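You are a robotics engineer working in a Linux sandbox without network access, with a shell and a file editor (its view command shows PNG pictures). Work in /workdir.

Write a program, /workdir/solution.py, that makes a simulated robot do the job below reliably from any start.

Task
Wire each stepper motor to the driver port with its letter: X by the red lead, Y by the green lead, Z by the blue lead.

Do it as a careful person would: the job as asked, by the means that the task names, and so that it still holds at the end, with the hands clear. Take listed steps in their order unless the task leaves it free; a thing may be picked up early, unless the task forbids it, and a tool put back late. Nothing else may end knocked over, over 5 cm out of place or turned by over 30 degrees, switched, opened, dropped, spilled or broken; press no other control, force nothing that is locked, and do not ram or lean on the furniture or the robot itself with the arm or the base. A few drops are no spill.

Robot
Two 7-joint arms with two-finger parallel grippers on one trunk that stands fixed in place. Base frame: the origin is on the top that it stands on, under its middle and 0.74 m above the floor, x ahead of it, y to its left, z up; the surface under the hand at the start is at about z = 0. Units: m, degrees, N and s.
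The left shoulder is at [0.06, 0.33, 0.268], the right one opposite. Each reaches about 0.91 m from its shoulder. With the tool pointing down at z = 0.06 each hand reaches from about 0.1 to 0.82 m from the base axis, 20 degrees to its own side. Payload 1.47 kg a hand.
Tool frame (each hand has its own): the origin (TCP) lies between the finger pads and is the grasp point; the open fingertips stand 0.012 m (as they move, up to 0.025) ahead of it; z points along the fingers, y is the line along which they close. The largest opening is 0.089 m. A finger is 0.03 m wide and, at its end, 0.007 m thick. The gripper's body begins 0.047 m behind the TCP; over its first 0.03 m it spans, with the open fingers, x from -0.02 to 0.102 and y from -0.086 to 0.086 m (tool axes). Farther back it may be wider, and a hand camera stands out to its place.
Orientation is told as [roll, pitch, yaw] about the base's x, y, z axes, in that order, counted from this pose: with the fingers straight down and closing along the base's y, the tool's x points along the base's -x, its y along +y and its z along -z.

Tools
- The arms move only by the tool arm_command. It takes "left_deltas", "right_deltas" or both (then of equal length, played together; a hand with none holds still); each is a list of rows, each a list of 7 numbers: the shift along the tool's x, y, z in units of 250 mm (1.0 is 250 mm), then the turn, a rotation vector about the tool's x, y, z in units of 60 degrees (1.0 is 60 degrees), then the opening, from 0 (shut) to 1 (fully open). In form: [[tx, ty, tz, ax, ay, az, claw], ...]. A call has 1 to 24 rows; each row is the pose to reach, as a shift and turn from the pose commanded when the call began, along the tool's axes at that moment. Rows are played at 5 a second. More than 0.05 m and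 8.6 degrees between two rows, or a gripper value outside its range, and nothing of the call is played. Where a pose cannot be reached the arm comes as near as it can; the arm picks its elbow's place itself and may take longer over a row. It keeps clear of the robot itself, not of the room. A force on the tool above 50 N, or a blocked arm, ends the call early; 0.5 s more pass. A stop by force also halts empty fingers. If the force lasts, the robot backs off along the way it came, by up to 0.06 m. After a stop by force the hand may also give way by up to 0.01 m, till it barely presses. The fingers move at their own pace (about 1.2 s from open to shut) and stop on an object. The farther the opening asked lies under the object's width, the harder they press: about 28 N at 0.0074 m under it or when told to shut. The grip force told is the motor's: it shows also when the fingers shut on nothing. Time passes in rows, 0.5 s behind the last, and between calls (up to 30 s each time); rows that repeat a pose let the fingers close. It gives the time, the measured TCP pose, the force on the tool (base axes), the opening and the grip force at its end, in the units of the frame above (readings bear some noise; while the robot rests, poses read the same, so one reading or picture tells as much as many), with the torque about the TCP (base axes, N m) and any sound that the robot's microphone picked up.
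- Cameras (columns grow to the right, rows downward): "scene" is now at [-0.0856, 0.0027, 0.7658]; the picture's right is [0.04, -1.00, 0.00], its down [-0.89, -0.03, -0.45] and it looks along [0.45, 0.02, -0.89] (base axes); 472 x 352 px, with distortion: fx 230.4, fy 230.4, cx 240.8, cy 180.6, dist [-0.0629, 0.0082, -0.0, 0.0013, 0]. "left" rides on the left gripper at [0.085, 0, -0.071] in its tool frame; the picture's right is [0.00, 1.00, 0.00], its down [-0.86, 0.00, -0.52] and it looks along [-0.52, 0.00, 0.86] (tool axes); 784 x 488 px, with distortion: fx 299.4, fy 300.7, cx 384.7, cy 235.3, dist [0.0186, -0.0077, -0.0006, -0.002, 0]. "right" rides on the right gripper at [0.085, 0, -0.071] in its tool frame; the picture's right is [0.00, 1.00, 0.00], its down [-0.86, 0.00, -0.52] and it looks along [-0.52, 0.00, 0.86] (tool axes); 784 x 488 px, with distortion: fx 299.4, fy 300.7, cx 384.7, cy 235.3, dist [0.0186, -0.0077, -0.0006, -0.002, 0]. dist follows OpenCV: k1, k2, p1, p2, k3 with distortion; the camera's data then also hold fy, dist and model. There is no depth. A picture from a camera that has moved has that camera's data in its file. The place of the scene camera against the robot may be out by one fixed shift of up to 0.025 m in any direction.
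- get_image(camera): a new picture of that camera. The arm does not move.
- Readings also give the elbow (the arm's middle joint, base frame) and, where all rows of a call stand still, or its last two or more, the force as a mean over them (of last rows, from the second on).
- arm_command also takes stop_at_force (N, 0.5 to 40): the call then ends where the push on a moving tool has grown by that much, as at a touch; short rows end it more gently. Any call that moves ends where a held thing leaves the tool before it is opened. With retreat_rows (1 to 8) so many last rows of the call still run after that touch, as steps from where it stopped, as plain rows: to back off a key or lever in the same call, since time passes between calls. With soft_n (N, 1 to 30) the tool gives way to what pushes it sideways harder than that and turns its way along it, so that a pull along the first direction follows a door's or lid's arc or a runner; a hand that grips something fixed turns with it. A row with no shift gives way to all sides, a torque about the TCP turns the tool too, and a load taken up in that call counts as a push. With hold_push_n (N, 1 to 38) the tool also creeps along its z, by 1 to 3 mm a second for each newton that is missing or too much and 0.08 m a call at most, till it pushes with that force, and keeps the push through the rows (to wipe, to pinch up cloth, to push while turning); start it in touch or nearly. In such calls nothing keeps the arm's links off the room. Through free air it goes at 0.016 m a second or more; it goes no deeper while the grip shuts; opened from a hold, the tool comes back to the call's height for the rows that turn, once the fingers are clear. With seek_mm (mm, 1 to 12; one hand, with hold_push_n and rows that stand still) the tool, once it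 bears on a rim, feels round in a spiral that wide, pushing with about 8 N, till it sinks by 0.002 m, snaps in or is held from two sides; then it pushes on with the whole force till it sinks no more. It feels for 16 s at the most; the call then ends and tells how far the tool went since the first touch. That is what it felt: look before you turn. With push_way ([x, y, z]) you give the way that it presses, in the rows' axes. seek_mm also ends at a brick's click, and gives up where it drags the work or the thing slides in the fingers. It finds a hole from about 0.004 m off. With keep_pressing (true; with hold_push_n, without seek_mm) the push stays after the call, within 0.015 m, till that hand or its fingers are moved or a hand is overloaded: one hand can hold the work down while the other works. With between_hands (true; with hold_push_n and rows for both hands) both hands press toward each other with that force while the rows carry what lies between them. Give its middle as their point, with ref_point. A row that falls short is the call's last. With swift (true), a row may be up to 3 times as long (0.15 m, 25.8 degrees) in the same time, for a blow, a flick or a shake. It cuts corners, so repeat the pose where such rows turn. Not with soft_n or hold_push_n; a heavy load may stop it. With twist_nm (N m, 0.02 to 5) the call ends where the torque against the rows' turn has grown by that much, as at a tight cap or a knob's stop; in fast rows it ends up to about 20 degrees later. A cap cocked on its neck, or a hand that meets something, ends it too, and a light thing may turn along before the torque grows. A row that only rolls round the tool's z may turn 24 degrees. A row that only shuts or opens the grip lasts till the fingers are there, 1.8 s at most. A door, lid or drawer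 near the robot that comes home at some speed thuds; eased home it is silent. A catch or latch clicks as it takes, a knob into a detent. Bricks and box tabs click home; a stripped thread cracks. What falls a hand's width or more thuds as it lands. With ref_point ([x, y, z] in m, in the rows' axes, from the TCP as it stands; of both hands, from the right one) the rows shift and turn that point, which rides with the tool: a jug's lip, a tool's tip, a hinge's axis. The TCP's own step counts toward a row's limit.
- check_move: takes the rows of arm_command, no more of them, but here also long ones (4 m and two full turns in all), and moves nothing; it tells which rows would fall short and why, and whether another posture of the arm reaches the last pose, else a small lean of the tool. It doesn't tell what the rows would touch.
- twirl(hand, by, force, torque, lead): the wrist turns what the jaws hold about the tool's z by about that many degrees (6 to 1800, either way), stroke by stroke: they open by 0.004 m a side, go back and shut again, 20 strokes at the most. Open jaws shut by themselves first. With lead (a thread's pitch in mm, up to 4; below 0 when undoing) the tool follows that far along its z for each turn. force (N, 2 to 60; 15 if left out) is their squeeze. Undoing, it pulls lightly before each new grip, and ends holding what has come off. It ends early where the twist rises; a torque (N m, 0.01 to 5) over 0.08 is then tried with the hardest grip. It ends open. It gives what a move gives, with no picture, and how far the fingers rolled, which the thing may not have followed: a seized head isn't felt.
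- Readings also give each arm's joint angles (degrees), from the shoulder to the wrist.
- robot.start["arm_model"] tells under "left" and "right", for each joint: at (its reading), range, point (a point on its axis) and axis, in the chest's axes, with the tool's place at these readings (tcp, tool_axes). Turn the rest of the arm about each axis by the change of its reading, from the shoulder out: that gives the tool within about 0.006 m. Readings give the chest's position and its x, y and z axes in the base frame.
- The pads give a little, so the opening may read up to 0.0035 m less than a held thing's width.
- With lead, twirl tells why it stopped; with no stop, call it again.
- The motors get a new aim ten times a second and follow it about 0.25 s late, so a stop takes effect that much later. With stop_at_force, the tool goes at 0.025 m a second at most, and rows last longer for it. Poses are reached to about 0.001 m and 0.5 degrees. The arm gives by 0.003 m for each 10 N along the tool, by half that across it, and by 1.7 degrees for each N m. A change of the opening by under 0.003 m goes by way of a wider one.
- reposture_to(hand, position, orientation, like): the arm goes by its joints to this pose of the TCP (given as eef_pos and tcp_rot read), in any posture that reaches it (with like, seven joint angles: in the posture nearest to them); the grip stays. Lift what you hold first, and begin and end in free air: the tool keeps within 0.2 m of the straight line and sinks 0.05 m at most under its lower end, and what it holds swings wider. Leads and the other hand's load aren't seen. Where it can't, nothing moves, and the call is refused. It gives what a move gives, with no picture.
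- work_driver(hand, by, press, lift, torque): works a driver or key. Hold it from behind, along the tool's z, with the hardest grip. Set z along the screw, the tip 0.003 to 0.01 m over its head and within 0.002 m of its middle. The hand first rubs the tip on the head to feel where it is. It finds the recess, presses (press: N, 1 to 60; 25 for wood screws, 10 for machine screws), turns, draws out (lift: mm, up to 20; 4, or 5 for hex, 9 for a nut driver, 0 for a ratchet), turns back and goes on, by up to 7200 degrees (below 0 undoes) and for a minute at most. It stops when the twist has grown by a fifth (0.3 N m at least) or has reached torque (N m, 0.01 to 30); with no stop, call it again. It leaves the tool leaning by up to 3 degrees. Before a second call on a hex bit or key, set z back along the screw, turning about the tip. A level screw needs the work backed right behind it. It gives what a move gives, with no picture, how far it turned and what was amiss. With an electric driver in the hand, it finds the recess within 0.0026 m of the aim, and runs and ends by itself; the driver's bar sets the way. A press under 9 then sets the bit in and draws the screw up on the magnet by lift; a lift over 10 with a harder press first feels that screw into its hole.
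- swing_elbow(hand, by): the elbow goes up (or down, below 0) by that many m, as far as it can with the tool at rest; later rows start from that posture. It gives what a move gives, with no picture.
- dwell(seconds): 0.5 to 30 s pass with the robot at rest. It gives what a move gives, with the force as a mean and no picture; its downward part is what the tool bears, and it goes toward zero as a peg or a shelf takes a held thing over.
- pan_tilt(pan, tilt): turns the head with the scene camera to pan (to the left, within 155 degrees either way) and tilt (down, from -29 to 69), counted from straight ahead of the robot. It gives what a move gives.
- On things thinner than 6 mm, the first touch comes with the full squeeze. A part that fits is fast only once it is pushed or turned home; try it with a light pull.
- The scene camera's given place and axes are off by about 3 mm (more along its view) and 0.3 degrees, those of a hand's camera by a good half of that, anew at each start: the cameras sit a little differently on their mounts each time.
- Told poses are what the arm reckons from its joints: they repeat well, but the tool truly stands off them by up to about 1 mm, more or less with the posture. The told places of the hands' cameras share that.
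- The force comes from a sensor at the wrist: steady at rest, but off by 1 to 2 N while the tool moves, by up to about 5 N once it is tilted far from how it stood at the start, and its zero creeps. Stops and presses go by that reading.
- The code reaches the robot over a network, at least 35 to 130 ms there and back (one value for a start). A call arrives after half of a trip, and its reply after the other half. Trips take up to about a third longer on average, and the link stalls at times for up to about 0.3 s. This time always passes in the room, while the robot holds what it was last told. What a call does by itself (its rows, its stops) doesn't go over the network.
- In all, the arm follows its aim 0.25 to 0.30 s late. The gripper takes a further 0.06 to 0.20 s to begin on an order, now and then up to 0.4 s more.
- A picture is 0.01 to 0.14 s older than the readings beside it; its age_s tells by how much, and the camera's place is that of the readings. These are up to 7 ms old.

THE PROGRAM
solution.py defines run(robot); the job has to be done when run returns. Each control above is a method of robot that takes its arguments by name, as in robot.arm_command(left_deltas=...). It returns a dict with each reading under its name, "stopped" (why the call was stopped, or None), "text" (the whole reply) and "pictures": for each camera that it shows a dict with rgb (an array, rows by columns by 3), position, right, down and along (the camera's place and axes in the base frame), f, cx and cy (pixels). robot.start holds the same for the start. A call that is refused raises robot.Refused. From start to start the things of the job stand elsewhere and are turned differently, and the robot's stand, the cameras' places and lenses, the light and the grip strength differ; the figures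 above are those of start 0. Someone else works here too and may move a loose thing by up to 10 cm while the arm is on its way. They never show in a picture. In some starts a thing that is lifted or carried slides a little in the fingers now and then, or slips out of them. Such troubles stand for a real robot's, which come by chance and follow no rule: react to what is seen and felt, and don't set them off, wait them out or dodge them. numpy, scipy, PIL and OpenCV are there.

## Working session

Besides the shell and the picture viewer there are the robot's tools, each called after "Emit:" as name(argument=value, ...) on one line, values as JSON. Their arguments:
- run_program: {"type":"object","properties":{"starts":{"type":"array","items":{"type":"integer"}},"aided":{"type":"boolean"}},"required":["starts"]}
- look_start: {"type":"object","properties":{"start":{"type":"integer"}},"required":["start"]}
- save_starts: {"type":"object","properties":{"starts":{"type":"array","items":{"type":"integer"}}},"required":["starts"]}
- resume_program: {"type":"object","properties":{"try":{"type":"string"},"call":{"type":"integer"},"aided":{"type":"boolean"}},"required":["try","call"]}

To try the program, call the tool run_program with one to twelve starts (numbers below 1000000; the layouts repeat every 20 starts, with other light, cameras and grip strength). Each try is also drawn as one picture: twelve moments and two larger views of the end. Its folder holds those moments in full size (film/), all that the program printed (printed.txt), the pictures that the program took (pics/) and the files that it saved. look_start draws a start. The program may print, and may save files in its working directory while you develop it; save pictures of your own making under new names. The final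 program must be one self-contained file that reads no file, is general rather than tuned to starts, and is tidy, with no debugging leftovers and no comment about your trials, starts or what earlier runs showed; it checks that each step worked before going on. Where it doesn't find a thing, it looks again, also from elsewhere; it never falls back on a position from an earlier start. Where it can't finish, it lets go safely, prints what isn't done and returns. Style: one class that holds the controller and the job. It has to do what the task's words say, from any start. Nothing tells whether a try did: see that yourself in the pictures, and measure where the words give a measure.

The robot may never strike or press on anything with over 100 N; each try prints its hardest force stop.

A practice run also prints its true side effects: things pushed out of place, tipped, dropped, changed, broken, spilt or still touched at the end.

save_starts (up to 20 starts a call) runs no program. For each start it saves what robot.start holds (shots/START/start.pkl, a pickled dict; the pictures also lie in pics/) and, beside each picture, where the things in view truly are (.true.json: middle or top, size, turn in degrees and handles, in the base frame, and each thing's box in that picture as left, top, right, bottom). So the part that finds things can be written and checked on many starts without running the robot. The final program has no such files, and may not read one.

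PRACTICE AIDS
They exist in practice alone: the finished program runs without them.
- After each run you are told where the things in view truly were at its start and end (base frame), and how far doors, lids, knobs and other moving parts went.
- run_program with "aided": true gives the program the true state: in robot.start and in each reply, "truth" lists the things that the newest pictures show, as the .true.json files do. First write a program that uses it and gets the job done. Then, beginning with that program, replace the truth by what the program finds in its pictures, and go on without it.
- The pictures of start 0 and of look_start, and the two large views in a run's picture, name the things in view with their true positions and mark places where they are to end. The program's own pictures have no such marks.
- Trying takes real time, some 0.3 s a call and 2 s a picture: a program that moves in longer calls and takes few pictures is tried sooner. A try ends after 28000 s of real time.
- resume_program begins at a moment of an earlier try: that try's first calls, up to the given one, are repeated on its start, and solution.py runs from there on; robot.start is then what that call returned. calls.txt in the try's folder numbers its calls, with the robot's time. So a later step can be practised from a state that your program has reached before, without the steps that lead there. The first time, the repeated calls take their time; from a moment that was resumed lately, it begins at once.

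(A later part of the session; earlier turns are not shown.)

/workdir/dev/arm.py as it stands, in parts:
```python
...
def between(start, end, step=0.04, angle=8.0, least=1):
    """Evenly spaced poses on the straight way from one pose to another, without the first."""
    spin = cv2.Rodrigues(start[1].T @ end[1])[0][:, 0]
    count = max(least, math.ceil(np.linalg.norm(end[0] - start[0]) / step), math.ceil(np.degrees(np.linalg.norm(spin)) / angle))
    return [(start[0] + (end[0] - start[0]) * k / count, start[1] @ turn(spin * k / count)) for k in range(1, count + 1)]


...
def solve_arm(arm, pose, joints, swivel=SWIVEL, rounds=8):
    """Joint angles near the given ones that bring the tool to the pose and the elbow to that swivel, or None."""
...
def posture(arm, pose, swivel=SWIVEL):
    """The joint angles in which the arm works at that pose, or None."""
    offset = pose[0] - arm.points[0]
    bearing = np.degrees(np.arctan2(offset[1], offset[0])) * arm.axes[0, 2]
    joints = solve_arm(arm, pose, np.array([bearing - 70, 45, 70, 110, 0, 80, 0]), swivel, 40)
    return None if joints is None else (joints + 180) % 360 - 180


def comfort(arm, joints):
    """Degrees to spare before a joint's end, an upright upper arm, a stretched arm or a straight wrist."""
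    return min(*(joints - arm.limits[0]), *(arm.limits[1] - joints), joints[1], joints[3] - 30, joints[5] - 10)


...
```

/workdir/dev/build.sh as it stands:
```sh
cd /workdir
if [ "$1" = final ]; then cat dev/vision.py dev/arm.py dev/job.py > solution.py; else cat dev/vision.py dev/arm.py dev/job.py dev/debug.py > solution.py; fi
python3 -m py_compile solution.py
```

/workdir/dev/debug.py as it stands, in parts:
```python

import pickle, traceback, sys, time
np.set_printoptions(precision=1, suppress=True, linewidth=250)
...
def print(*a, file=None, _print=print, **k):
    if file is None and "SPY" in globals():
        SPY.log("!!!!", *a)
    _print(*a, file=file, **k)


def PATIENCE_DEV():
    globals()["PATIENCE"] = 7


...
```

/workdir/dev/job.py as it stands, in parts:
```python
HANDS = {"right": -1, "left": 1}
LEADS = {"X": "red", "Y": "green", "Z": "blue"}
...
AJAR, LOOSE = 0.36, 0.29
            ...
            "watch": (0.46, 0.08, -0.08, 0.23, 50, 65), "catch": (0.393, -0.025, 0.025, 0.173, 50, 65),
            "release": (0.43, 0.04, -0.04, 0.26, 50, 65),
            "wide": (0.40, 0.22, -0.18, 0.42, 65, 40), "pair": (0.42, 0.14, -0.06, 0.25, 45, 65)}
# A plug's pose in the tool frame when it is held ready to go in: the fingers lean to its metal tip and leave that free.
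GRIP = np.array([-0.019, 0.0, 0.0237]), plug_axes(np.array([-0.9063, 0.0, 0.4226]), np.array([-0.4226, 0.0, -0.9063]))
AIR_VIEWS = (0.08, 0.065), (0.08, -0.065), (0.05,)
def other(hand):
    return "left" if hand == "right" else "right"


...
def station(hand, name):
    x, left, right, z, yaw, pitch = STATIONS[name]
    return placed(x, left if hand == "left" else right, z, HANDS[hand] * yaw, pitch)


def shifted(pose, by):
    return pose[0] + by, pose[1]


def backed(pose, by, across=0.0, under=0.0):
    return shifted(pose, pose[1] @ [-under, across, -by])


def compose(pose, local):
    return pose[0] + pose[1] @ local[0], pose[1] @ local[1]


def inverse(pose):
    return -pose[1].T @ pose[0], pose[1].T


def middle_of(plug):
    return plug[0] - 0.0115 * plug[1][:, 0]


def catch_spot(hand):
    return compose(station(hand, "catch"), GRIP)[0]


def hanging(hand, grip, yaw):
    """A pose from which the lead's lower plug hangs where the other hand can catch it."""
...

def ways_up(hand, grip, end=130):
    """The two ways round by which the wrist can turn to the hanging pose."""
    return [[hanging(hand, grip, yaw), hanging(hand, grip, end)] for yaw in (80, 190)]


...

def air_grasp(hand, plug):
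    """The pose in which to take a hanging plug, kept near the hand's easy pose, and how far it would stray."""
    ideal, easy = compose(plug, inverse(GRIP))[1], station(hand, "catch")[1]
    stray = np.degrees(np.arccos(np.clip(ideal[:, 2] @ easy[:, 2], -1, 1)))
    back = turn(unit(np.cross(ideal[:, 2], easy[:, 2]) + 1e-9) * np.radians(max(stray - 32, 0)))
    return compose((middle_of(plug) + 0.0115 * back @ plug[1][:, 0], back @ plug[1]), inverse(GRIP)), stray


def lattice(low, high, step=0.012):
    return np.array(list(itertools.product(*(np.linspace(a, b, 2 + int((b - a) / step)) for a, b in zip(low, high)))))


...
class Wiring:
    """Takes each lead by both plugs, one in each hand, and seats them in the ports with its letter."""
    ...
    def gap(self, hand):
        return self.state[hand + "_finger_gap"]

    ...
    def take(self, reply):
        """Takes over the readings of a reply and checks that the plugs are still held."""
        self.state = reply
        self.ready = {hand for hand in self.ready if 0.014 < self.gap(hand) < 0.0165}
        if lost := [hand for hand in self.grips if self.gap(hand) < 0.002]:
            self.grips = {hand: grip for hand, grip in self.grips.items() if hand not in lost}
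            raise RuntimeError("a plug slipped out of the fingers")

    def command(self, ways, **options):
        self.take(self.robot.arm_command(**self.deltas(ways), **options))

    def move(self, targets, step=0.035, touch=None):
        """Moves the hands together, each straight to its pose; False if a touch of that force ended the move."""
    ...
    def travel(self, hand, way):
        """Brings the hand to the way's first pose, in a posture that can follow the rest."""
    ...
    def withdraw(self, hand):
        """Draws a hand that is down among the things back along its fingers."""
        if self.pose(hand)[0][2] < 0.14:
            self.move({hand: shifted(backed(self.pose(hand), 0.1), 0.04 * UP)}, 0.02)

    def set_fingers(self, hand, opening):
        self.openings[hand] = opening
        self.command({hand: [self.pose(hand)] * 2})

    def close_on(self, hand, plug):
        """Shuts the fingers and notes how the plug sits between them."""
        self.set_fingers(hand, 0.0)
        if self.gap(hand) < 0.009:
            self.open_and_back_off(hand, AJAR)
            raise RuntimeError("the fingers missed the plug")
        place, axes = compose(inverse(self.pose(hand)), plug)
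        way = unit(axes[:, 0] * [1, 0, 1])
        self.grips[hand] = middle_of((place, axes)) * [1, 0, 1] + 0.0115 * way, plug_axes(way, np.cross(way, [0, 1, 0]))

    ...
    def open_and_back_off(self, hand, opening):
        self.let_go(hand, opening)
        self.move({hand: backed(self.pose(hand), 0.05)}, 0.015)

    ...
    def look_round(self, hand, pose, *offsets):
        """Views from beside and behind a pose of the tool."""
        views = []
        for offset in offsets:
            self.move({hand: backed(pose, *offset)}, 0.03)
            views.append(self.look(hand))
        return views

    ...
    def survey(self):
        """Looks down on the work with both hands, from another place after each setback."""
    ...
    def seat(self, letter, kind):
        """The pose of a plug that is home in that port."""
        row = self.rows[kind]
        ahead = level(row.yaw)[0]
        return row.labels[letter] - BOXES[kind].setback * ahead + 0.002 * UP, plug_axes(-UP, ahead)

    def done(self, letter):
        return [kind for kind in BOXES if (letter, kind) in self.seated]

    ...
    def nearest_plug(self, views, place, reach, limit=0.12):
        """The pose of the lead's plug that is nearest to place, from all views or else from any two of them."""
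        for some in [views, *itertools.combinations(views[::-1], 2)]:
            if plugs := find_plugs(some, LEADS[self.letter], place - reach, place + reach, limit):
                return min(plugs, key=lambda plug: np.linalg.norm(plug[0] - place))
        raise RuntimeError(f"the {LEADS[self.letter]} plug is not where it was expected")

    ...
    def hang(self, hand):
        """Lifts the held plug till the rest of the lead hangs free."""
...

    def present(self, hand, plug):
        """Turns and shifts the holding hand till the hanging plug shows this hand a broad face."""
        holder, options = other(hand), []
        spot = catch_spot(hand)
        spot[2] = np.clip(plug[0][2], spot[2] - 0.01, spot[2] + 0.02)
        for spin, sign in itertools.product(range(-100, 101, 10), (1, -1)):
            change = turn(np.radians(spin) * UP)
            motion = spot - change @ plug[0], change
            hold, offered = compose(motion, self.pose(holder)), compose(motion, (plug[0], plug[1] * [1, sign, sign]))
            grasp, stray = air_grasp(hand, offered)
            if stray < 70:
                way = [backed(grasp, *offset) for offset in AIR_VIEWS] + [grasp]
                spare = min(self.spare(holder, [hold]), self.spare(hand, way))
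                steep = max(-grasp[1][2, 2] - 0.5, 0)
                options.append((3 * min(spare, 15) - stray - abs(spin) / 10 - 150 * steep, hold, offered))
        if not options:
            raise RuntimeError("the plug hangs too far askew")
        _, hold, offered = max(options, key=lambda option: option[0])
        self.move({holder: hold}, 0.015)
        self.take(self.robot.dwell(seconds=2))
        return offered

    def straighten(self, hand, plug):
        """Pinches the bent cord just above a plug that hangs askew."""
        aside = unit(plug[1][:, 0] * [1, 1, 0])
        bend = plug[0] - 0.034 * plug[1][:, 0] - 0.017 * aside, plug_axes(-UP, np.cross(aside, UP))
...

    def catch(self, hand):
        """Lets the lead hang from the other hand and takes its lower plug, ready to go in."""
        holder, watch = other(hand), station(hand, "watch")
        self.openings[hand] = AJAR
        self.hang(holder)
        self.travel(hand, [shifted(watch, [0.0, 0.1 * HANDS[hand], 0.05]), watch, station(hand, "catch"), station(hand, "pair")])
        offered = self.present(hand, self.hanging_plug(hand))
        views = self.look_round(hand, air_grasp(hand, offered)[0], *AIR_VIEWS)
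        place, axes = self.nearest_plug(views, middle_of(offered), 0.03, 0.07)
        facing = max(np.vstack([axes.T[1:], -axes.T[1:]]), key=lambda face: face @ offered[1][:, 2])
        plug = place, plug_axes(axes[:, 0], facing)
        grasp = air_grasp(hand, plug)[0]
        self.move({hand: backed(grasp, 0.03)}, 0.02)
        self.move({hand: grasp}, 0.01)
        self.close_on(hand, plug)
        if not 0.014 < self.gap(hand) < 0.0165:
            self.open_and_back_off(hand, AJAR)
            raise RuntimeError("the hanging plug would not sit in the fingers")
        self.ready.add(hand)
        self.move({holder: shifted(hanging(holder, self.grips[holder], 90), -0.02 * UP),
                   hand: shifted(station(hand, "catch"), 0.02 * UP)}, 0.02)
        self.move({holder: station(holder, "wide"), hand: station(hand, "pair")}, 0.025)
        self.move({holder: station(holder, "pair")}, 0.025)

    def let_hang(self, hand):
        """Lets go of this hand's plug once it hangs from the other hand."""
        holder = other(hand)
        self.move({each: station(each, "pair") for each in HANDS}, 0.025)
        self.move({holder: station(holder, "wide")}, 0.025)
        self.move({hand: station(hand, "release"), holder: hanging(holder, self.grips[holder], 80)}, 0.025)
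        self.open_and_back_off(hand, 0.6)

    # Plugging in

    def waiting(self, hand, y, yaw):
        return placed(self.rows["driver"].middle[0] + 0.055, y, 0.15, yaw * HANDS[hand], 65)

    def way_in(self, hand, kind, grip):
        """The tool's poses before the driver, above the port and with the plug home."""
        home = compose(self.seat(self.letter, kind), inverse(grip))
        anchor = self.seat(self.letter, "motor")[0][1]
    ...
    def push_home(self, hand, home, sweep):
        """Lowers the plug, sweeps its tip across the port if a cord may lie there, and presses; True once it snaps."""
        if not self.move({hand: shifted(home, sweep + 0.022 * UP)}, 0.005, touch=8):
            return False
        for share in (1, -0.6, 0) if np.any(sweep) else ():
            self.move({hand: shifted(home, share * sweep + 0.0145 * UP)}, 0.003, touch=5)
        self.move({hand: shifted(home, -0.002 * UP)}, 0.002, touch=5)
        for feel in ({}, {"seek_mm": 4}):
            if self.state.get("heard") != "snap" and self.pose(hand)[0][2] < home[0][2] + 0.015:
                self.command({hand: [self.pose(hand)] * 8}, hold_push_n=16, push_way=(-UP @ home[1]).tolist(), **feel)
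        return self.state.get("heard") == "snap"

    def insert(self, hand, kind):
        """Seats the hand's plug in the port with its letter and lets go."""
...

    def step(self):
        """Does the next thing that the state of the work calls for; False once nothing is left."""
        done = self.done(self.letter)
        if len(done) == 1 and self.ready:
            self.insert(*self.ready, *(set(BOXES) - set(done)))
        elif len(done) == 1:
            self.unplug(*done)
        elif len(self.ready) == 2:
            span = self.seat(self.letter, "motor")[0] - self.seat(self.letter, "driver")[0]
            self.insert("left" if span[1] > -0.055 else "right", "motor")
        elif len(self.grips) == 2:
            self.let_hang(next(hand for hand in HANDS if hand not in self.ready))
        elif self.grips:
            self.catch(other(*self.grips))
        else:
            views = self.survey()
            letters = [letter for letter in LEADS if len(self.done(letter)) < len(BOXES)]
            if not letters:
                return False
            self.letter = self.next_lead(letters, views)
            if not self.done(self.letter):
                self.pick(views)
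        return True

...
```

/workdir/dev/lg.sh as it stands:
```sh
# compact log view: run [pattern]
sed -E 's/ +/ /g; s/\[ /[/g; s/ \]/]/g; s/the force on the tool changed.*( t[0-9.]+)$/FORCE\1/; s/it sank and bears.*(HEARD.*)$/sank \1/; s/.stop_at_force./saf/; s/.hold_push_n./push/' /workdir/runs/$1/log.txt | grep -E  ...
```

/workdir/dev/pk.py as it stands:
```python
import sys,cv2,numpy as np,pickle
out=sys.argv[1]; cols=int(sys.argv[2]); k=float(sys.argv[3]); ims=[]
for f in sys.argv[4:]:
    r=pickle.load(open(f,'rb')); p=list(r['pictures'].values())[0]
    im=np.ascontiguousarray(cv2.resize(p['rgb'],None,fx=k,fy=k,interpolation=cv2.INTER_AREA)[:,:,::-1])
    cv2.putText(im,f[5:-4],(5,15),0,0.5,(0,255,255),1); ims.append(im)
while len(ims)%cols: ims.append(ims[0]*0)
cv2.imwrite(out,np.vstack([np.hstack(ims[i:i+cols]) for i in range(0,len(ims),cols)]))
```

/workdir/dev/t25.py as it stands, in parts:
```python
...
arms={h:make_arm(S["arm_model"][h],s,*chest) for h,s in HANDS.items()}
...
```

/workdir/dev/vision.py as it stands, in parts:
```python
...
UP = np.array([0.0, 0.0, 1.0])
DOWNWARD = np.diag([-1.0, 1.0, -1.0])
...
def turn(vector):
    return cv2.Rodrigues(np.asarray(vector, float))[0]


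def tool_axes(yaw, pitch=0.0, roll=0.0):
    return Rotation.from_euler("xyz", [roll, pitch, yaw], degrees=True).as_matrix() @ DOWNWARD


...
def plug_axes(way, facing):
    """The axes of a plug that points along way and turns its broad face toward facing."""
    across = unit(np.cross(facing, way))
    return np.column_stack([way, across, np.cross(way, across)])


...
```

```bash
cd /workdir; cat > dev/t26.py <<'E'
exec(open('dev/t25.py').read().split("if __name__")[0])
h='left'; arm=arms[h]
def holding(hand,grip,place,yaw,rise):
    return compose((np.array(place,float),tool_axes(HANDS[hand]*yaw,rise)@DOWNWARD),inverse(grip))
NORM=np.array([-0.0115,0,0.0215]),plug_axes(np.array([-1.,0,0]),np.array([0,0,-1.]))
REV=np.array([0.0115,0,0.0215]),plug_axes(np.array([1.,0,0]),np.array([0,0,-1.]))
def run_way(way):
    j=posture(arm,way[0]); m=999
    for pose in [q for leg in itertools.pairwise(way) for q in between(*leg,0.05,12)]:
        j=solve_arm(arm,pose,j)
        if j is None: return None,-99
        m=min(m,comfort(arm,j))
    return j,m
if __name__=='__main__':
  for name,g in (('air',GRIP),('norm',NORM),('rev',REV)):
    for z in (0.58,0.66):
      for rise in (-30,-45,-60):
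        row=[]
        for y in range(-120,121,30):
            way=[holding(h,g,(0.40,0.19,0.38),80,0),holding(h,g,(0.40,0.0,z),0,rise)]+[holding(h,g,(0.40,0,z),yy,rise) for yy in np.linspace(0,y,4)[1:]]
            j,m=run_way(way)
            row.append('     -             ' if j is None else f'{m:4.0f}({j[4]:4.0f}{j[5]:4.0f}{j[6]:5.0f})')
        print(f'{name:4s}{z}{rise:4d}',''.join(row))
E
python3 dev/t26.py
```

```text
air 0.58 -30  -76(  24  96 -251) -53(  14  64 -228)  -5( -21  48 -180)  23( -62  71 -128)  33( -82 110 -100)  28( -92 135  -88)     -                  -                  -             
air 0.58 -45  -84(  37  87 -259) -68(  31  50 -243)  -4( -25  24 -179)  21( -79  59 -116)  34( -97 110  -94)  31(-104 138  -86)     -                  -                  -             
air 0.58 -60  -93(  51  82 -268) -89(  54  41 -264) -12( -47  -2 -163)  23(-103  52  -99)  34(-112 112  -90)  34(-118 141  -86)  24(-134 154  -99)     -                  -             
air 0.66 -30      -              -49(  15  76 -224)  -7( -17  59 -182)  23( -59  79 -135)  27( -85 114 -111)  -2(-110 133 -114)     -                  -                  -             
air 0.66 -45  -74(  39  96 -249) -60(  30  58 -235)  -6( -19  34 -181)  20( -73  64 -124)  32( -99 112 -104)  28(-115 137 -102)     -                  -                  -             
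air 0.66 -60  -84(  52  86 -259) -77(  49  45 -252)  -1( -27   9 -176)  20( -94  53 -109)  33(-113 110 -100)  32(-126 139 -100)     -                  -                  -             
norm0.58 -30      -              -39(  -7  96 -214)  -4( -24  88 -179)  23( -43  97 -142)  23( -58 115 -114)     -                  -                  -                  -             
norm0.58 -45  -71(  16 104 -246) -46(   5  75 -221)  -4( -22  64 -179)  28( -53  80 -134)  29( -72 110 -105)  24( -85 133  -92)     -                  -                  -             
norm0.58 -60  -78(  28  92 -253) -57(  19  59 -232)  -4( -23  40 -179)  23( -67  67 -125)  34( -87 109  -99)  29( -97 135  -88)     -                  -                  -             
norm0.66 -30      -                  -                  -                  -                  -                  -                  -                  -                  -             
norm0.66 -45      -              -42(   6  91 -217)  -6( -19  77 -181)  21( -51  90 -142)  21( -77 117 -118)     -                  -                  -                  -             
norm0.66 -60  -67(  32 107 -242) -51(  19  69 -226)  -6( -19  51 -181)  22( -63  74 -132)  29( -89 112 -109)  14(-111 135 -109)     -                  -                  -             
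rev 0.58 -30      -               23(  -7  96  -34)  23( -24  88    1)  23( -43  97   38)  23( -58 115   66)     -                  -                  -                  -             
rev 0.58 -45   27(  16 104  -66)  27(   5  75  -41)  27( -22  64    1)  28( -53  80   46)  29( -72 110   75)  24( -85 133   88)     -                  -                  -             
rev 0.58 -60   23(  28  92  -73)  22(  19  59  -52)  23( -23  40    1)  22( -67  67   55)  34( -87 109   81)  29( -97 135   92)     -                  -                  -             
rev 0.66 -30      -                  -                  -                  -                  -                  -                  -                  -                  -             
rev 0.66 -45      -               21(   6  91  -37)  21( -19  77   -1)  21( -51  90   38)  21( -77 117   62)     -                  -                  -                  -             
rev 0.66 -60   12(  32 107  -62)  22(  19  69  -46)  22( -19  51   -1)  22( -63  74   48)  29( -89 112   71)  14(-111 135   71)     -                  -                  -             
```

```bash
cd /workdir; for r in 020_start102 020_start103 020_start104 020_start110; do echo == $r; sh dev/lg.sh $r . 200 | grep -B14 -E "did not snap" | grep -E "held|PIC|push_home|find_label|!!" | cut -c1-190; done
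```

```text
== 020_start102
687 insert PIC 80 left
 held left true-believed(tool mm) [-0.7 0.3 -2.8] tilt 6 believed 0.0
 held_plug_shift 0.4
 find_label [-0.6 1.3 0.] s0.91 X0.62 Y0.92 Z0.63 E0.63
689 insert>push_home l [302.3 55.1 89.4] [0 48 3] F[-3.2 -0.8 1.6] g14.7 j[-28 50 68 117 -12 78 -123] s46 {saf: 8} t877.8
691 insert>push_home l [301.6 56.1 76.8] [0 48 4] F[-3.4 -0.7 2.5] g14.7 j[-27 51 67 117 -13 76 -123] s46 {saf: 5} stopped in row 10 (left hand): FORCE t880.3
692 insert>push_home l [302. 54.8 76.] [-1 48 3] F[-5.3 0.7 15.8] g14.7 j[-27 52 67 117 -13 76 -124] s47 {push: 16} t882.5
693 insert>push_home l [297.3 55.7 68.6] [-1 47 2] F[-1.6 -1.6 1.1] g14.7 j[-28 51 67 119 -14 74 -124] s46 {push: 16, 'seek_mm': 4} stopped in row 8 (left hand): it sank and bears again, or 
!!!! Setback: the plug did not snap home.
713 insert PIC 83 left
 held left true-believed(tool mm) [-0.6 0.5 -2.9] tilt 6 believed 0.1
 held_plug_shift 0.5
 find_label [-0.5 0.6 0.] s0.92 X0.63 Y0.93 Z0.62 E0.61
715 insert>push_home l [319.6 68.6 89.1] [0 48 3] F[-5.1 -0.9 1.4] g14.7 j[-30 53 69 115 -15 81 -123] s49 {saf: 8} t932.0
717 insert>push_home l [321.3 68.2 81.9] [0 48 3] F[-4.7 -0.9 1.5] g14.7 j[-29 54 68 114 -15 80 -123] s49 {saf: 5} t933.2
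719 insert>push_home l [292.1 48.3 82.1] [0 47 3] F[-1.1 -0.9 0.5] g14.7 j[-28 53 70 119 -14 76 -120] s49 {saf: 5} t936.5
721 insert>push_home l [301.5 55.3 82.] [0 47 3] F[-2.1 -0.9 0.7] g14.7 j[-29 53 69 117 -15 77 -121] s49 {saf: 5} t938.1
723 insert>push_home l [301.6 54.9 76.6] [0 48 3] F[-2.5 -0.8 2.] g14.7 j[-28 54 68 117 -15 77 -122] s49 {saf: 5} stopped in row 6 (left hand): FORCE t939.9
724 insert>push_home l [300.9 54.6 75.8] [0 48 3] F[-4.9 0.4 13.] g14.7 j[-28 54 68 117 -15 77 -122] s49 {push: 16} t942.1
725 insert>push_home l [298.3 55.4 67.9] [0 47 3] F[-1.6 -1.4 1.6] g14.7 j[-28 54 68 118 -16 75 -122] s49 {push: 16, 'seek_mm': 4} stopped in row 8 (left hand): it sank and bears again, or i
!!!! Setback: the plug did not snap home.
746 insert PIC 86 left
 held left true-believed(tool mm) [0.5 -0.5 -2.8] tilt 8 believed 0.2
 held_plug_shift 1.4
 find_label [-0.4 0.6 0.] s0.91 X0.64 Y0.93 Z0.62 E0.63
748 insert>push_home l [321.1 44.9 88.8] [0 48 3] F[-5.2 0.4 1.3] g14.7 j[-25 53 67 111 -13 80 -123] s48 {saf: 8} t988.5
750 insert>push_home l [322.3 43.9 82.5] [0 47 4] F[-6.8 0.8 2.2] g14.7 j[-24 54 66 111 -14 79 -122] s48 {saf: 5} t989.8
752 insert>push_home l [293.6 62.6 82.1] [0 47 3] F[-1.1 -1.3 0.4] g14.7 j[-30 50 69 120 -13 76 -123] s47 {saf: 5} t993.0
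754 insert>push_home l [301.3 55.9 81.1] [0 48 3] F[-3.3 -0.5 1.2] g14.7 j[-28 52 68 117 -13 77 -123] s47 {saf: 5} t994.5
756 insert>push_home l [301.7 55.4 76.5] [0 48 3] F[-3.2 -0.2 2.7] g14.7 j[-28 52 67 117 -14 77 -123] s47 {saf: 5} stopped in row 5 (left hand): FORCE t996.1
757 insert>push_home l [301.6 54.4 75.9] [0 48 3] F[-5.8 1.4 18.7] g14.7 j[-27 53 67 117 -14 77 -123] s48 {push: 16} t998.3
758 insert>push_home l [297.3 55.9 69.] [-2 47 2] F[-1.7 -1.4 0.7] g14.7 j[-29 52 67 119 -14 74 -124] s47 {push: 16, 'seek_mm': 4} stopped in row 8 (left hand): it sank and bears again, or i
!!!! Setback: the plug did not snap home.
== 020_start103
222 insert PIC 27 right
 held right true-believed(tool mm) [-0.7 0.3 -0.2] tilt 10 believed 0.2
 held_plug_shift 1.5
 find_label [2.7 -0.2 0.] s0.93 X0.65 Y0.64 Z0.97 E0.70
224 insert>push_home r [304.4 103.8 86.1] [0 65 3] F[-0.3 -0.3 0.] g14.8 j[13 69 49 70 3 99 -125] s46 {saf: 8} t295.0
226 insert>push_home r [305.2 103.6 75.8] [0 65 3] F[-0.3 -0.2 0.8] g14.8 j[13 70 49 69 2 99 -125] s46 {saf: 5} stopped in row 9 (right hand): FORCE t297.3
227 insert>push_home r [305.2 103.8 75.3] [0 66 3] F[-1.2 -5. 15.7] g14.8 j[13 70 49 69 2 99 -125] s46 {push: 16} t299.5
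228 insert>push_home r [300.5 101. 68.8] [4 65 6] F[0.5 0.9 0.2] g14.8 j[11 69 49 74 2 95 -127] s46 {push: 16, 'seek_mm': 4} stopped in row 8 (right hand): it sank and bears again, or is hel
!!!! Setback: the plug did not snap home.
== 020_start104
241 insert PIC 29 right
 held right true-believed(tool mm) [-3.5 -0.3 0.4] tilt 9 believed 0.4
 held_plug_shift -0.0
 find_label [0.9 0.8 0.] s0.94 X0.66 Y0.63 Z0.96 E0.72
243 insert>push_home r [293.8 85.7 85.] [0 65 0] F[0.4 -0.3 0.1] g14.8 j[6 65 52 82 3 92 -124] s46 {saf: 8} t316.0
245 insert>push_home r [293.4 86.6 76.1] [0 66 0] F[-0.5 0. 0.5] g14.8 j[7 66 51 81 2 92 -125] s46 {saf: 5} stopped in row 7 (right hand): FORCE t318.1
246 insert>push_home r [292.4 86.8 68.6] [0 66 0] F[-3.2 -5.4 15.4] g14.8 j[7 67 51 80 2 92 -125] s47 {push: 16} t320.3
247 insert>push_home r [291. 83.9 68.] [8 64 7] F[0.6 0.3 0.7] g14.8 j[4 65 52 86 2 87 -128] s47 {push: 16, 'seek_mm': 4} stopped in row 8 (right hand): it sank and bears again, or is held f
!!!! Setback: the plug did not snap home.
== 020_start110
429 insert PIC 50 left
 held left true-believed(tool mm) [-1.5 0.2 -4.4] tilt 12 believed 0.2
 held_plug_shift 0.1
 find_label [-0.8 0.2 0.] s0.91 X0.62 Y0.93 Z0.62 E0.63
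431 insert>push_home l [302.2 63.5 85.7] [0 65 5] F[0.1 1. 0.] g14.8 j[-22 57 58 107 -2 89 -129] s46 {saf: 8} t565.3
433 insert>push_home l [302.8 63.7 74.7] [0 65 5] F[0.3 0.6 1.7] g14.8 j[-22 58 57 107 -3 88 -129] s47 {saf: 5} stopped in row 9 (left hand): FORCE t567.7
434 insert>push_home l [303.2 62.6 74.1] [-1 65 4] F[-0.7 2.1 14.7] g14.8 j[-21 59 57 107 -3 88 -129] s47 {push: 16} t570.0
435 insert>push_home l [296.7 64. 67.5] [-1 66 5] F[0.7 0.4 0.5] g14.8 j[-22 59 57 108 -3 87 -130] s47 {push: 16, 'seek_mm': 4} stopped in row 8 (left hand): it sank and bears again, or is h
!!!! Setback: the plug did not snap home.
457 insert PIC 53 left
 held left true-believed(tool mm) [-1.3 0.1 -3.6] tilt 11 believed 0.1
 held_plug_shift 0.4
 find_label [-1.1 0.4 0.] s0.92 X0.64 Y0.92 Z0.62 E0.63
459 insert>push_home l [321.2 77.8 87.1] [0 65 6] F[-0.1 0.6 -0.2] g14.8 j[-26 61 61 104 -7 92 -126] s51 {saf: 8} t619.5
461 insert>push_home l [321. 77.9 77.6] [0 66 6] F[-0.2 0.6 0.2] g14.8 j[-25 63 60 104 -7 92 -126] s51 {saf: 5} t620.9
463 insert>push_home l [291.3 55.3 79.3] [0 65 6] F[0.1 0.7 0.2] g14.8 j[-24 61 62 109 -6 86 -124] s52 {saf: 5} t624.2
465 insert>push_home l [302.4 64.5 78.7] [0 65 6] F[-0.3 0.3 -0.1] g14.8 j[-25 62 62 107 -7 88 -125] s52 {saf: 5} t625.9
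467 insert>push_home l [302.5 64. 74.7] [0 65 5] F[-0.2 0.4 1.4] g14.8 j[-24 62 61 107 -7 88 -126] s52 {saf: 5} stopped in row 5 (left hand): FORCE t627.6
468 insert>push_home l [303.1 63.2 74.1] [-1 66 5] F[-0.7 2.3 17.1] g14.8 j[-24 63 61 107 -7 88 -126] s52 {push: 16} t629.8
469 insert>push_home l [296.8 64.1 67.5] [-2 66 4] F[0.3 0.4 0.4] g14.8 j[-25 63 61 109 -7 86 -126] s52 {push: 16, 'seek_mm': 4} stopped in row 8 (left hand): it sank and bears again, or is 
!!!! Setback: the plug did not snap home.
490 insert PIC 56 left
 held left true-believed(tool mm) [-0.8 -0.2 -3.9] tilt 10 believed 0.2
 held_plug_shift -0.2
 find_label [-1.1 0.4 0.] s0.92 X0.64 Y0.93 Z0.62 E0.62
492 insert>push_home l [323.1 53.7 86.4] [0 65 6] F[0. 0.8 0.] g14.8 j[-19 59 57 101 -2 91 -128] s47 {saf: 8} t678.9
494 insert>push_home l [322.9 53.7 78.7] [0 65 5] F[-0.2 0.6 -0.2] g14.8 j[-19 60 57 101 -3 90 -128] s47 {saf: 5} t680.2
496 insert>push_home l [290.6 69.9 78.8] [0 65 6] F[-0.1 0.7 -0.3] g14.8 j[-24 56 58 111 -2 86 -129] s46 {saf: 5} t683.5
498 insert>push_home l [302.4 64.6 78.3] [0 65 6] F[-0.6 0.8 -0.1] g14.8 j[-22 58 58 107 -3 88 -129] s47 {saf: 5} t685.2
500 insert>push_home l [302.2 63.2 74.6] [0 65 5] F[-0.5 0.8 1.5] g14.8 j[-22 58 58 107 -3 87 -129] s47 {saf: 5} stopped in row 5 (left hand): FORCE t686.9
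501 insert>push_home l [301.7 63.1 74.] [0 65 5] F[-1.5 2.1 14.9] g14.8 j[-22 58 57 107 -3 88 -129] s47 {push: 16} t689.1
502 insert>push_home l [296.4 64.1 67.9] [-2 65 4] F[0.2 0.2 0.] g14.8 j[-23 58 57 109 -3 85 -130] s47 {push: 16, 'seek_mm': 4} stopped in row 8 (left hand): it sank and bears again, or is h
!!!! Setback: the plug did not snap home.
 held right true-believed(tool mm) [-1.7 0.5 0.2] tilt 4 believed 0.2
 held_plug_shift -0.1
870 insert PIC 100 right
 held right true-believed(tool mm) [-1. 0.5 0.8] tilt 3 believed 0.1
 held_plug_shift -0.2
 find_label [1.4 -1.1 0.] s0.90 X0.90 Y0.68 Z0.67 E0.69
872 insert>push_home r [306.2 21.7 85.3] [0 65 6] F[0.4 -1.2 -0.1] g14.8 j[-2 67 58 86 -6 98 -125] s52 {saf: 8} t1193.1
874 insert>push_home r [306.3 21.9 79.1] [0 65 6] F[1.2 -1.5 2.8] g14.8 j[-2 68 58 86 -6 98 -125] s52 {saf: 5} stopped in row 7 (right hand): FORCE t1195.1
!!!! Setback: the plug did not snap home.
 held_plug_shift 0.3
885 insert PIC 103 right
 held right true-believed(tool mm) [-1.5 0.2 0.4] tilt 4 believed 0.1
 held_plug_shift -0.1
 find_label [1.2 -1. 0.] s0.91 X0.88 Y0.70 Z0.67 E0.69
887 insert>push_home r [323.7 34.9 85.] [0 65 6] F[0.4 -1.3 0.] g14.8 j[1 69 56 78 -5 102 -126] s51 {saf: 8} t1214.6
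889 insert>push_home r [324.8 35.8 78.2] [0 65 6] F[0.4 -1.4 -0.1] g14.8 j[2 70 56 77 -6 101 -126] s51 {saf: 5} t1216.0
891 insert>push_home r [302.8 19.3 80.1] [0 65 6] F[1.1 -0.5 2.1] g14.8 j[-2 66 57 87 -5 97 -126] s51 {saf: 5} stopped in row 12 (right hand): FORCE t1219.0
893 insert>push_home r [303.5 18.9 79.5] [0 65 5] F[1.5 -1.5 2.7] g14.8 j[-2 66 57 87 -5 97 -126] s51 {saf: 5} stopped in row 2 (right hand): FORCE t1220.2
895 insert>push_home r [304.3 19.6 78.9] [0 65 5] F[1.8 -1.8 2.5] g14.8 j[-2 67 56 86 -5 98 -126] s51 {saf: 5} stopped in row 3 (right hand): FORCE t1221.5
!!!! Setback: the plug did not snap home.
 held_plug_shift -0.3
906 insert PIC 106 right
 held right true-believed(tool mm) [-1.2 -0.1 0.2] tilt 8 believed 0.2
 held_plug_shift 1.0
 find_label [1.2 -1. 0.] s0.92 X0.90 Y0.71 Z0.70 E0.70
908 insert>push_home r [327.1 12.3 85.5] [0 65 5] F[0.4 -0.6 0.2] g14.8 j[-1 66 55 82 -5 101 -128] s49 {saf: 8} t1241.0
910 insert>push_home r [327.1 11. 77.9] [1 65 7] F[0.1 -1. 0.2] g14.8 j[-1 67 55 81 -5 101 -129] s50 {saf: 5} t1242.3
912 insert>push_home r [301.2 26. 79.7] [0 65 6] F[0.6 -0.3 2.8] g14.8 j[-1 66 56 86 -4 97 -127] s50 {saf: 5} stopped in row 13 (right hand): FORCE t1245.4
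914 insert>push_home r [306.1 20.6 76.7] [-1 65 4] F[0.8 -0.8 -0.1] g14.8 j[-1 66 55 86 -4 97 -127] s49 {saf: 5} t1246.8
916 insert>push_home r [306.2 20.9 76.] [-1 65 4] F[0.3 -0.1 1.1] g14.8 j[-1 66 55 86 -4 97 -127] s49 {saf: 5} stopped in row 3 (right hand): FORCE t1248.1
917 insert>push_home r [303.6 21.7 68.1] [1 66 6] F[-4. -1. 10.9] g14.8 j[-1 67 55 86 -5 97 -128] s50 {push: 16} t1250.3
918 insert>push_home r [305. 22.3 66.1] [-1 65 3] F[1. -4.9 9.2] g15.2 j[-1 67 54 87 -4 96 -127] s49 {push: 16, 'seek_mm': 4} t1267.1
!!!! Setback: the plug did not snap home.
```

```bash
cd /workdir; python3 dev/pk.py view/a.png 3 0.65 runs/020_start102/080_*.pkl runs/020_start102/086_*.pkl runs/020_start103/027_*.pkl runs/020_start104/029_*.pkl runs/020_start110/050_*.pkl runs/020_start110/056_*.pkl runs/020_start110/100_*.pkl runs/020_start110/103_*.pkl runs/020_start110/106_*.pkl
```

```text
(no output)
```

View /workdir/view/a.png

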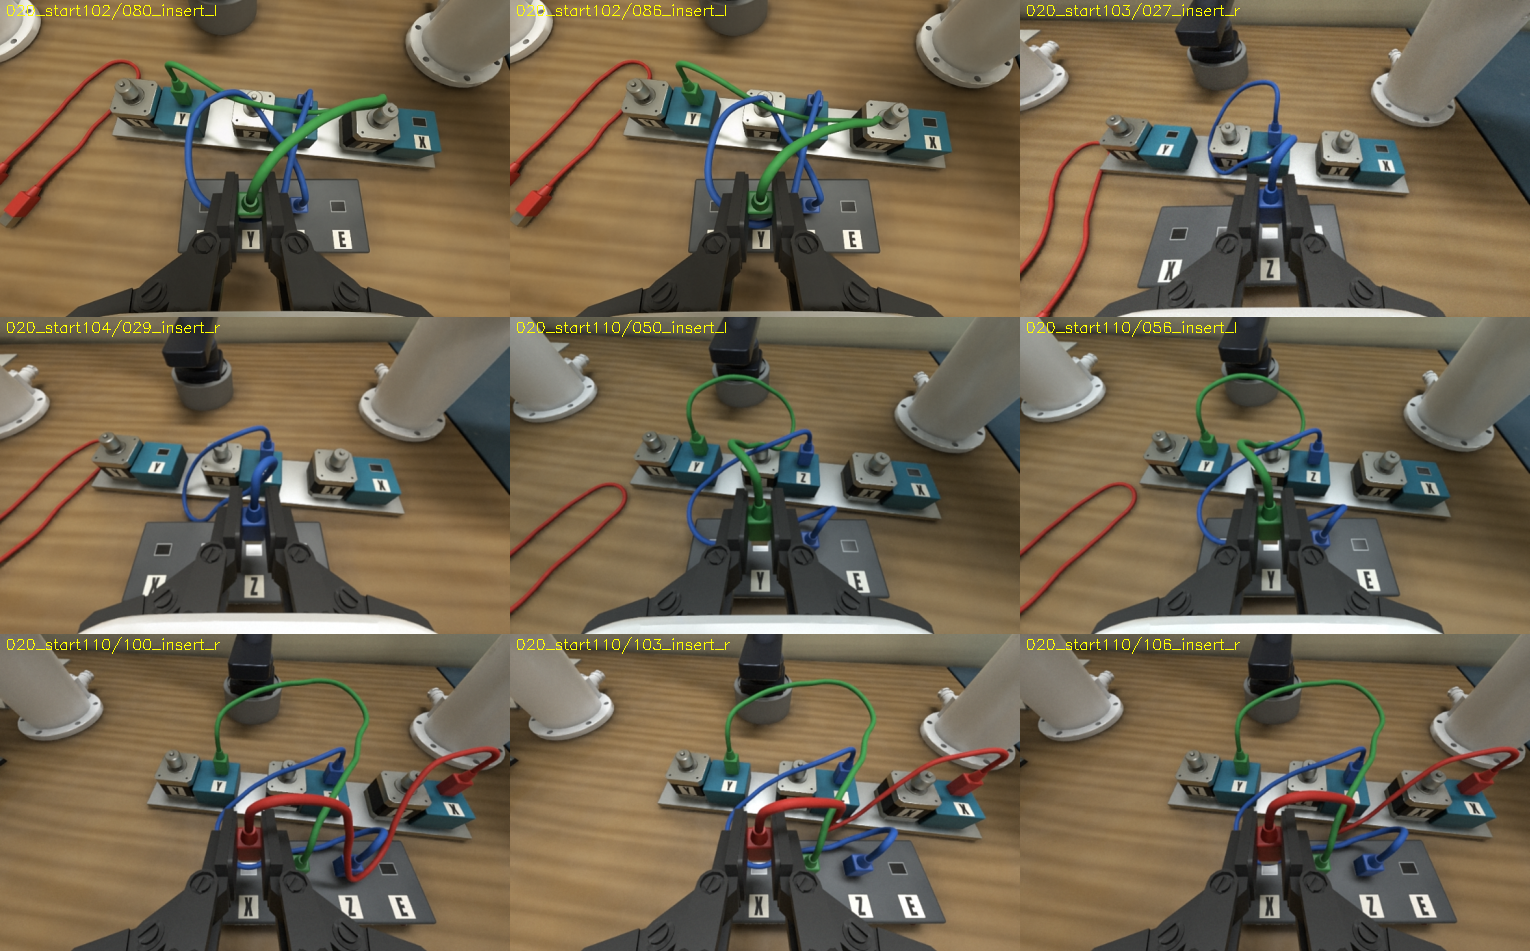

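```bash
cd /workdir; cp dev/job.py dev/job_v4.py; python3 - <<'E'
import re
s=open('dev/job.py').read()
def rep(a,b,n=1):
    global s
    assert s.count(a)>=1,a
    s=s.replace(a,b)
def cut(name_from,name_to,new):
    global s
    i=s.index(name_from); j=s.index(name_to,i)
    s=s[:i]+new+s[j:]
rep('''            "release": (0.43, 0.04, -0.04, 0.26, 50, 65),\n''','')
cut('def air_grasp','def lattice','''def air_grasp(plug):
    """The pose in which to take a hanging plug, and the degrees by which it is tipped to keep off cord and desk."""
    def tipped(angle):
        axes = plug[1] @ turn([0, np.radians(angle), 0])
        return compose((middle_of(plug) + 0.0115 * axes[:, 0], axes), inverse(GRIP))

    def slope(angle):
        return max(abs(tipped(angle)[1][2, 2] + 0.24) - 0.36, 0)

    angle = min(sorted(range(-75, 76, 5), key=abs), key=slope)
    return tipped(angle), angle


''')
rep('''def ways_up(''','''def holding(hand, grip, root, yaw, rise):
    """The pose in which the cord leaves the held plug at root, turned by yaw toward the other hand and rising so steeply."""
    axes = tool_axes(HANDS[hand] * yaw, rise) @ DOWNWARD
    return compose((root + 0.034 * axes[:, 0], axes), inverse(grip))


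def ways_up(''')
rep('''plug_axes(way, np.cross(way, [0, 1, 0]))''','''plug_axes(way, -UP)''')
cut('    def present','    def catch','''    def present(self, hand, plug):
        """Turns and shifts the holding hand till the hanging plug shows this hand a broad face."""
        holder, options = other(hand), []
        spot = catch_spot(hand)
        spot[2] = np.clip(plug[0][2], spot[2] - 0.01, spot[2] + 0.02)
        for spin, sign in itertools.product(range(-100, 101, 10), (1, -1)):
            change = turn(np.radians(spin) * UP)
            motion = spot - change @ plug[0], change
            hold, offered = compose(motion, self.pose(holder)), compose(motion, (plug[0], plug[1] * [1, sign, sign]))
            grasp, tipped = air_grasp(offered)
            stray = np.degrees(np.arccos(np.clip(grasp[1][:, 2] @ station(hand, "catch")[1][:, 2], -1, 1)))
            if stray < 50:
                way = [backed(grasp, *offset) for offset in AIR_VIEWS] + [grasp]
                spare = min(self.spare(holder, [hold]), self.spare(hand, way))
                steep = max(-grasp[1][2, 2] - 0.5, 0)
                if spare > 0:
                    options.append((3 * min(spare, 15) - stray - abs(spin) / 10 - 150 * steep - 50 * bool(tipped), hold, offered))
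        if not options:
            raise RuntimeError("the plug hangs too far askew")
        _, hold, offered = max(options, key=lambda option: option[0])
        self.move({holder: hold}, 0.015)
        self.take(self.robot.dwell(seconds=2))
        return offered

''')
cut('    def catch(self','    # Plugging in','''    def catch(self, hand):
        """Lets the lead hang from the other hand and takes its lower plug, if possible ready to go in."""
        holder, watch = other(hand), station(hand, "watch")
        self.openings[hand] = AJAR
        self.hang(holder)
        self.travel(hand, [shifted(watch, [0.0, 0.1 * HANDS[hand], 0.05]), watch, station(hand, "catch"), station(hand, "pair")])
        views = self.look_round(hand, watch, (0.0, 0.06), (0.0, -0.06))
        plug = self.nearest_plug(views, catch_spot(hand), np.array([0.15, 0.15, 0.1]))
        self.move({hand: watch}, 0.025)
        offered = self.present(hand, plug)
        views = self.look_round(hand, air_grasp(offered)[0], *AIR_VIEWS)
        place, axes = self.nearest_plug(views, middle_of(offered), 0.03, 0.07)
        facing = max(np.vstack([axes.T[1:], -axes.T[1:]]), key=lambda face: face @ offered[1][:, 2])
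        plug = place, plug_axes(axes[:, 0], facing)
        grasp, tipped = air_grasp(plug)
        self.move({hand: backed(grasp, 0.03)}, 0.02)
        self.move({hand: grasp}, 0.01)
        self.close_on(hand, plug)
        if not 0.014 < self.gap(hand) < 0.0165:
            self.open_and_back_off(hand, AJAR)
            raise RuntimeError("the hanging plug would not sit in the fingers")
        if not tipped:
            self.ready.add(hand)
        self.move({holder: shifted(hanging(holder, self.grips[holder], 130), -0.02 * UP),
                   hand: shifted(station(hand, "catch"), 0.02 * UP)}, 0.02)
        if len(self.ready) == 2:
            self.move({holder: station(holder, "wide"), hand: station(hand, "pair")}, 0.025)
            self.move({holder: station(holder, "pair")}, 0.025)

    def let_hang(self, hand):
        """Draws the lead straight between the hands, then lets this hand's plug hang from the other one."""
        holder = other(hand)
        apart = {each: holding(each, self.grips[each], [0.4, 0.158 * side, 0.36], 90, 12) for each, side in HANDS.items()}
        self.move(apart, 0.025)
        self.command({hand: [apart[hand]] * 24}, hold_push_n=5, push_way=(HANDS[hand] * apart[hand][1][1]).tolist())
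        self.move({hand: apart[hand]}, 0.025)
        below = holding(hand, self.grips[hand], catch_spot(hand) + [0.0, 0.05 * HANDS[hand], 0.065], 70, 55)
        self.move({hand: below, holder: hanging(holder, self.grips[holder], 80)}, 0.025)
        self.open_and_back_off(hand, 0.6)

''')
cut('        for feel in ({}','        return self.state.get("heard")','''        for force, feel in ((16, {}), (16, {"seek_mm": 4}), (24, {})):
            if self.state.get("heard") != "snap" and self.pose(hand)[0][2] < home[0][2] + (0.015 if force < 20 else 0.008):
                self.command({hand: [self.pose(hand)] * 8}, hold_push_n=force, push_way=(-UP @ home[1]).tolist(), **feel)
''')
rep('''            span = self.seat(self.letter, "motor")[0] - self.seat(self.letter, "driver")[0]
            self.insert("left" if span[1] > -0.055 else "right", "motor")''','''            self.insert(self.motor_hand(), "motor")''')
rep('''    def step(self):''','''    def motor_hand(self):
        """The hand on the motor's side; in doubt the one that leaves the slack on the far side of the ports yet to fill."""
        motor, driver = (self.seat(self.letter, kind)[0][1] for kind in ("motor", "driver"))
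        later = [self.seat(letter, "driver")[0][1] - driver for letter in LEADS if not self.done(letter)]
        return "left" if motor - driver + 1.5 * np.mean(later) > 0 else "right"

    def step(self):''')
cut('        if self.pose(hand)[0][2] < 0.14:','    def set_fingers','''        for back in (0.06, 0.0):
            if self.pose(hand)[0][2] < 0.13:
                with contextlib.suppress(RuntimeError):
                    self.move({hand: shifted(backed(self.pose(hand), back), 0.07 * UP)}, 0.02)

''')
open('dev/job.py','w').write(s)
d=open('dev/debug.py').read()
d=d.replace('''    globals()["PATIENCE"] = 7
''','''    globals()["PATIENCE"] = DEV_PATIENCE
    step = Wiring.step

    def limited(self):
        if len(self.seated) >= DEV_SEATS:
            self.survey(); return False
        return step(self)
    Wiring.step = limited
''').replace("import pickle, traceback","DEV_PATIENCE, DEV_SEATS = 4, 2\nimport pickle, traceback")
open('dev/debug.py','w').write(d)
E
cat > dev/t27.py <<'E'
exec(open('dev/t26.py').read().split("if __name__=='__main__':\n  for name")[0].replace("def holding(","def holding0("))
for name,g in (('air',GRIP),('norm',NORM),('rev',REV)):
    way=[hanging(h,g,130),holding(h,g,[0.4,0.158,0.36],90,12),holding(h,g,[0.4,0.23,0.36],90,12),holding(h,g,catch_spot(h)+[0,0.05,0.065],70,55)]
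    way.append(backed(way[-1],0.05))
    for k in range(2,6): print(name,k,way[k-1][0]*1000,*run_way(way[:k]))
for t in (-70,-30,-12,0,20,40,70):
    p=compose(station(h,'catch'),GRIP); p=(p[0],p[1]@turn([0,np.radians(t),0]))
    g,a=air_grasp(p); print(t,a,np.degrees(np.arccos(-g[1][2,2])))
E
python3 dev/t27.py; sh dev/build.sh
```

```text
air 2 [400.  167.4 371.7] [-65.5  35.3 123.2 104.4 -35.9 107.1 -31.5] 34.731259240044565
air 3 [400.  239.4 371.7] [-84.3  37.9 131.8 110.6 -35.8 106.1 -40.4] 34.731259240044565
air 4 [389.4  28.7 212.9] [-64.6  42.1 103.1 133.1 -16.9  48.3 -61. ] 34.731259240044565
air 5 [398.   52.2 256.2] [-71.9  41.4 110.1 129.3 -12.6  56.1 -63.9] 34.731259240044565
norm 2 [400.  184.5 376.4] [-97.2  40.3 135.1 116.8 -18.5  85.4 -46.4] 31.9590679410708
norm 3 [400.  256.5 376.4] [-111.6   41.3  137.7  118.2  -16.3   88.   -57.9] 31.9590679410708
norm 4 [394.8  43.4 204.7] [-70.3  43.3  95.2 138.1  17.5  42.5 -98. ] 31.9590679410708
norm 5 [408.8  81.9 233.3] [-78.4  42.8  99.  134.8  16.5  51.4 -97.6] 31.9590679410708
rev 2 [400.  184.5 376.4] [-96.4  40.6 134.9 116.6 -19.   85.8 134.2] 26.086189051296486
rev 3 [400.  256.5 376.4] [-111.6   41.3  137.7  118.2  -16.3   88.   122.2] 26.086189051296486
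rev 4 [394.8  43.4 204.7] [-70.3  43.3  95.2 138.1  17.5  42.5  82. ] 26.086189051296486
rev 5 [408.8  81.9 233.3] [-78.4  42.8  99.  134.8  16.5  51.4  82.4] 26.086189051296486
-70 -50 55.001185505992424
-30 20 55.00118550599245
-12 5 58.00105795412555
0 0 65.00078949842927
20 0 85.00014812618949
40 -10 94.99985187381053
70 -40 94.99985187381053
```

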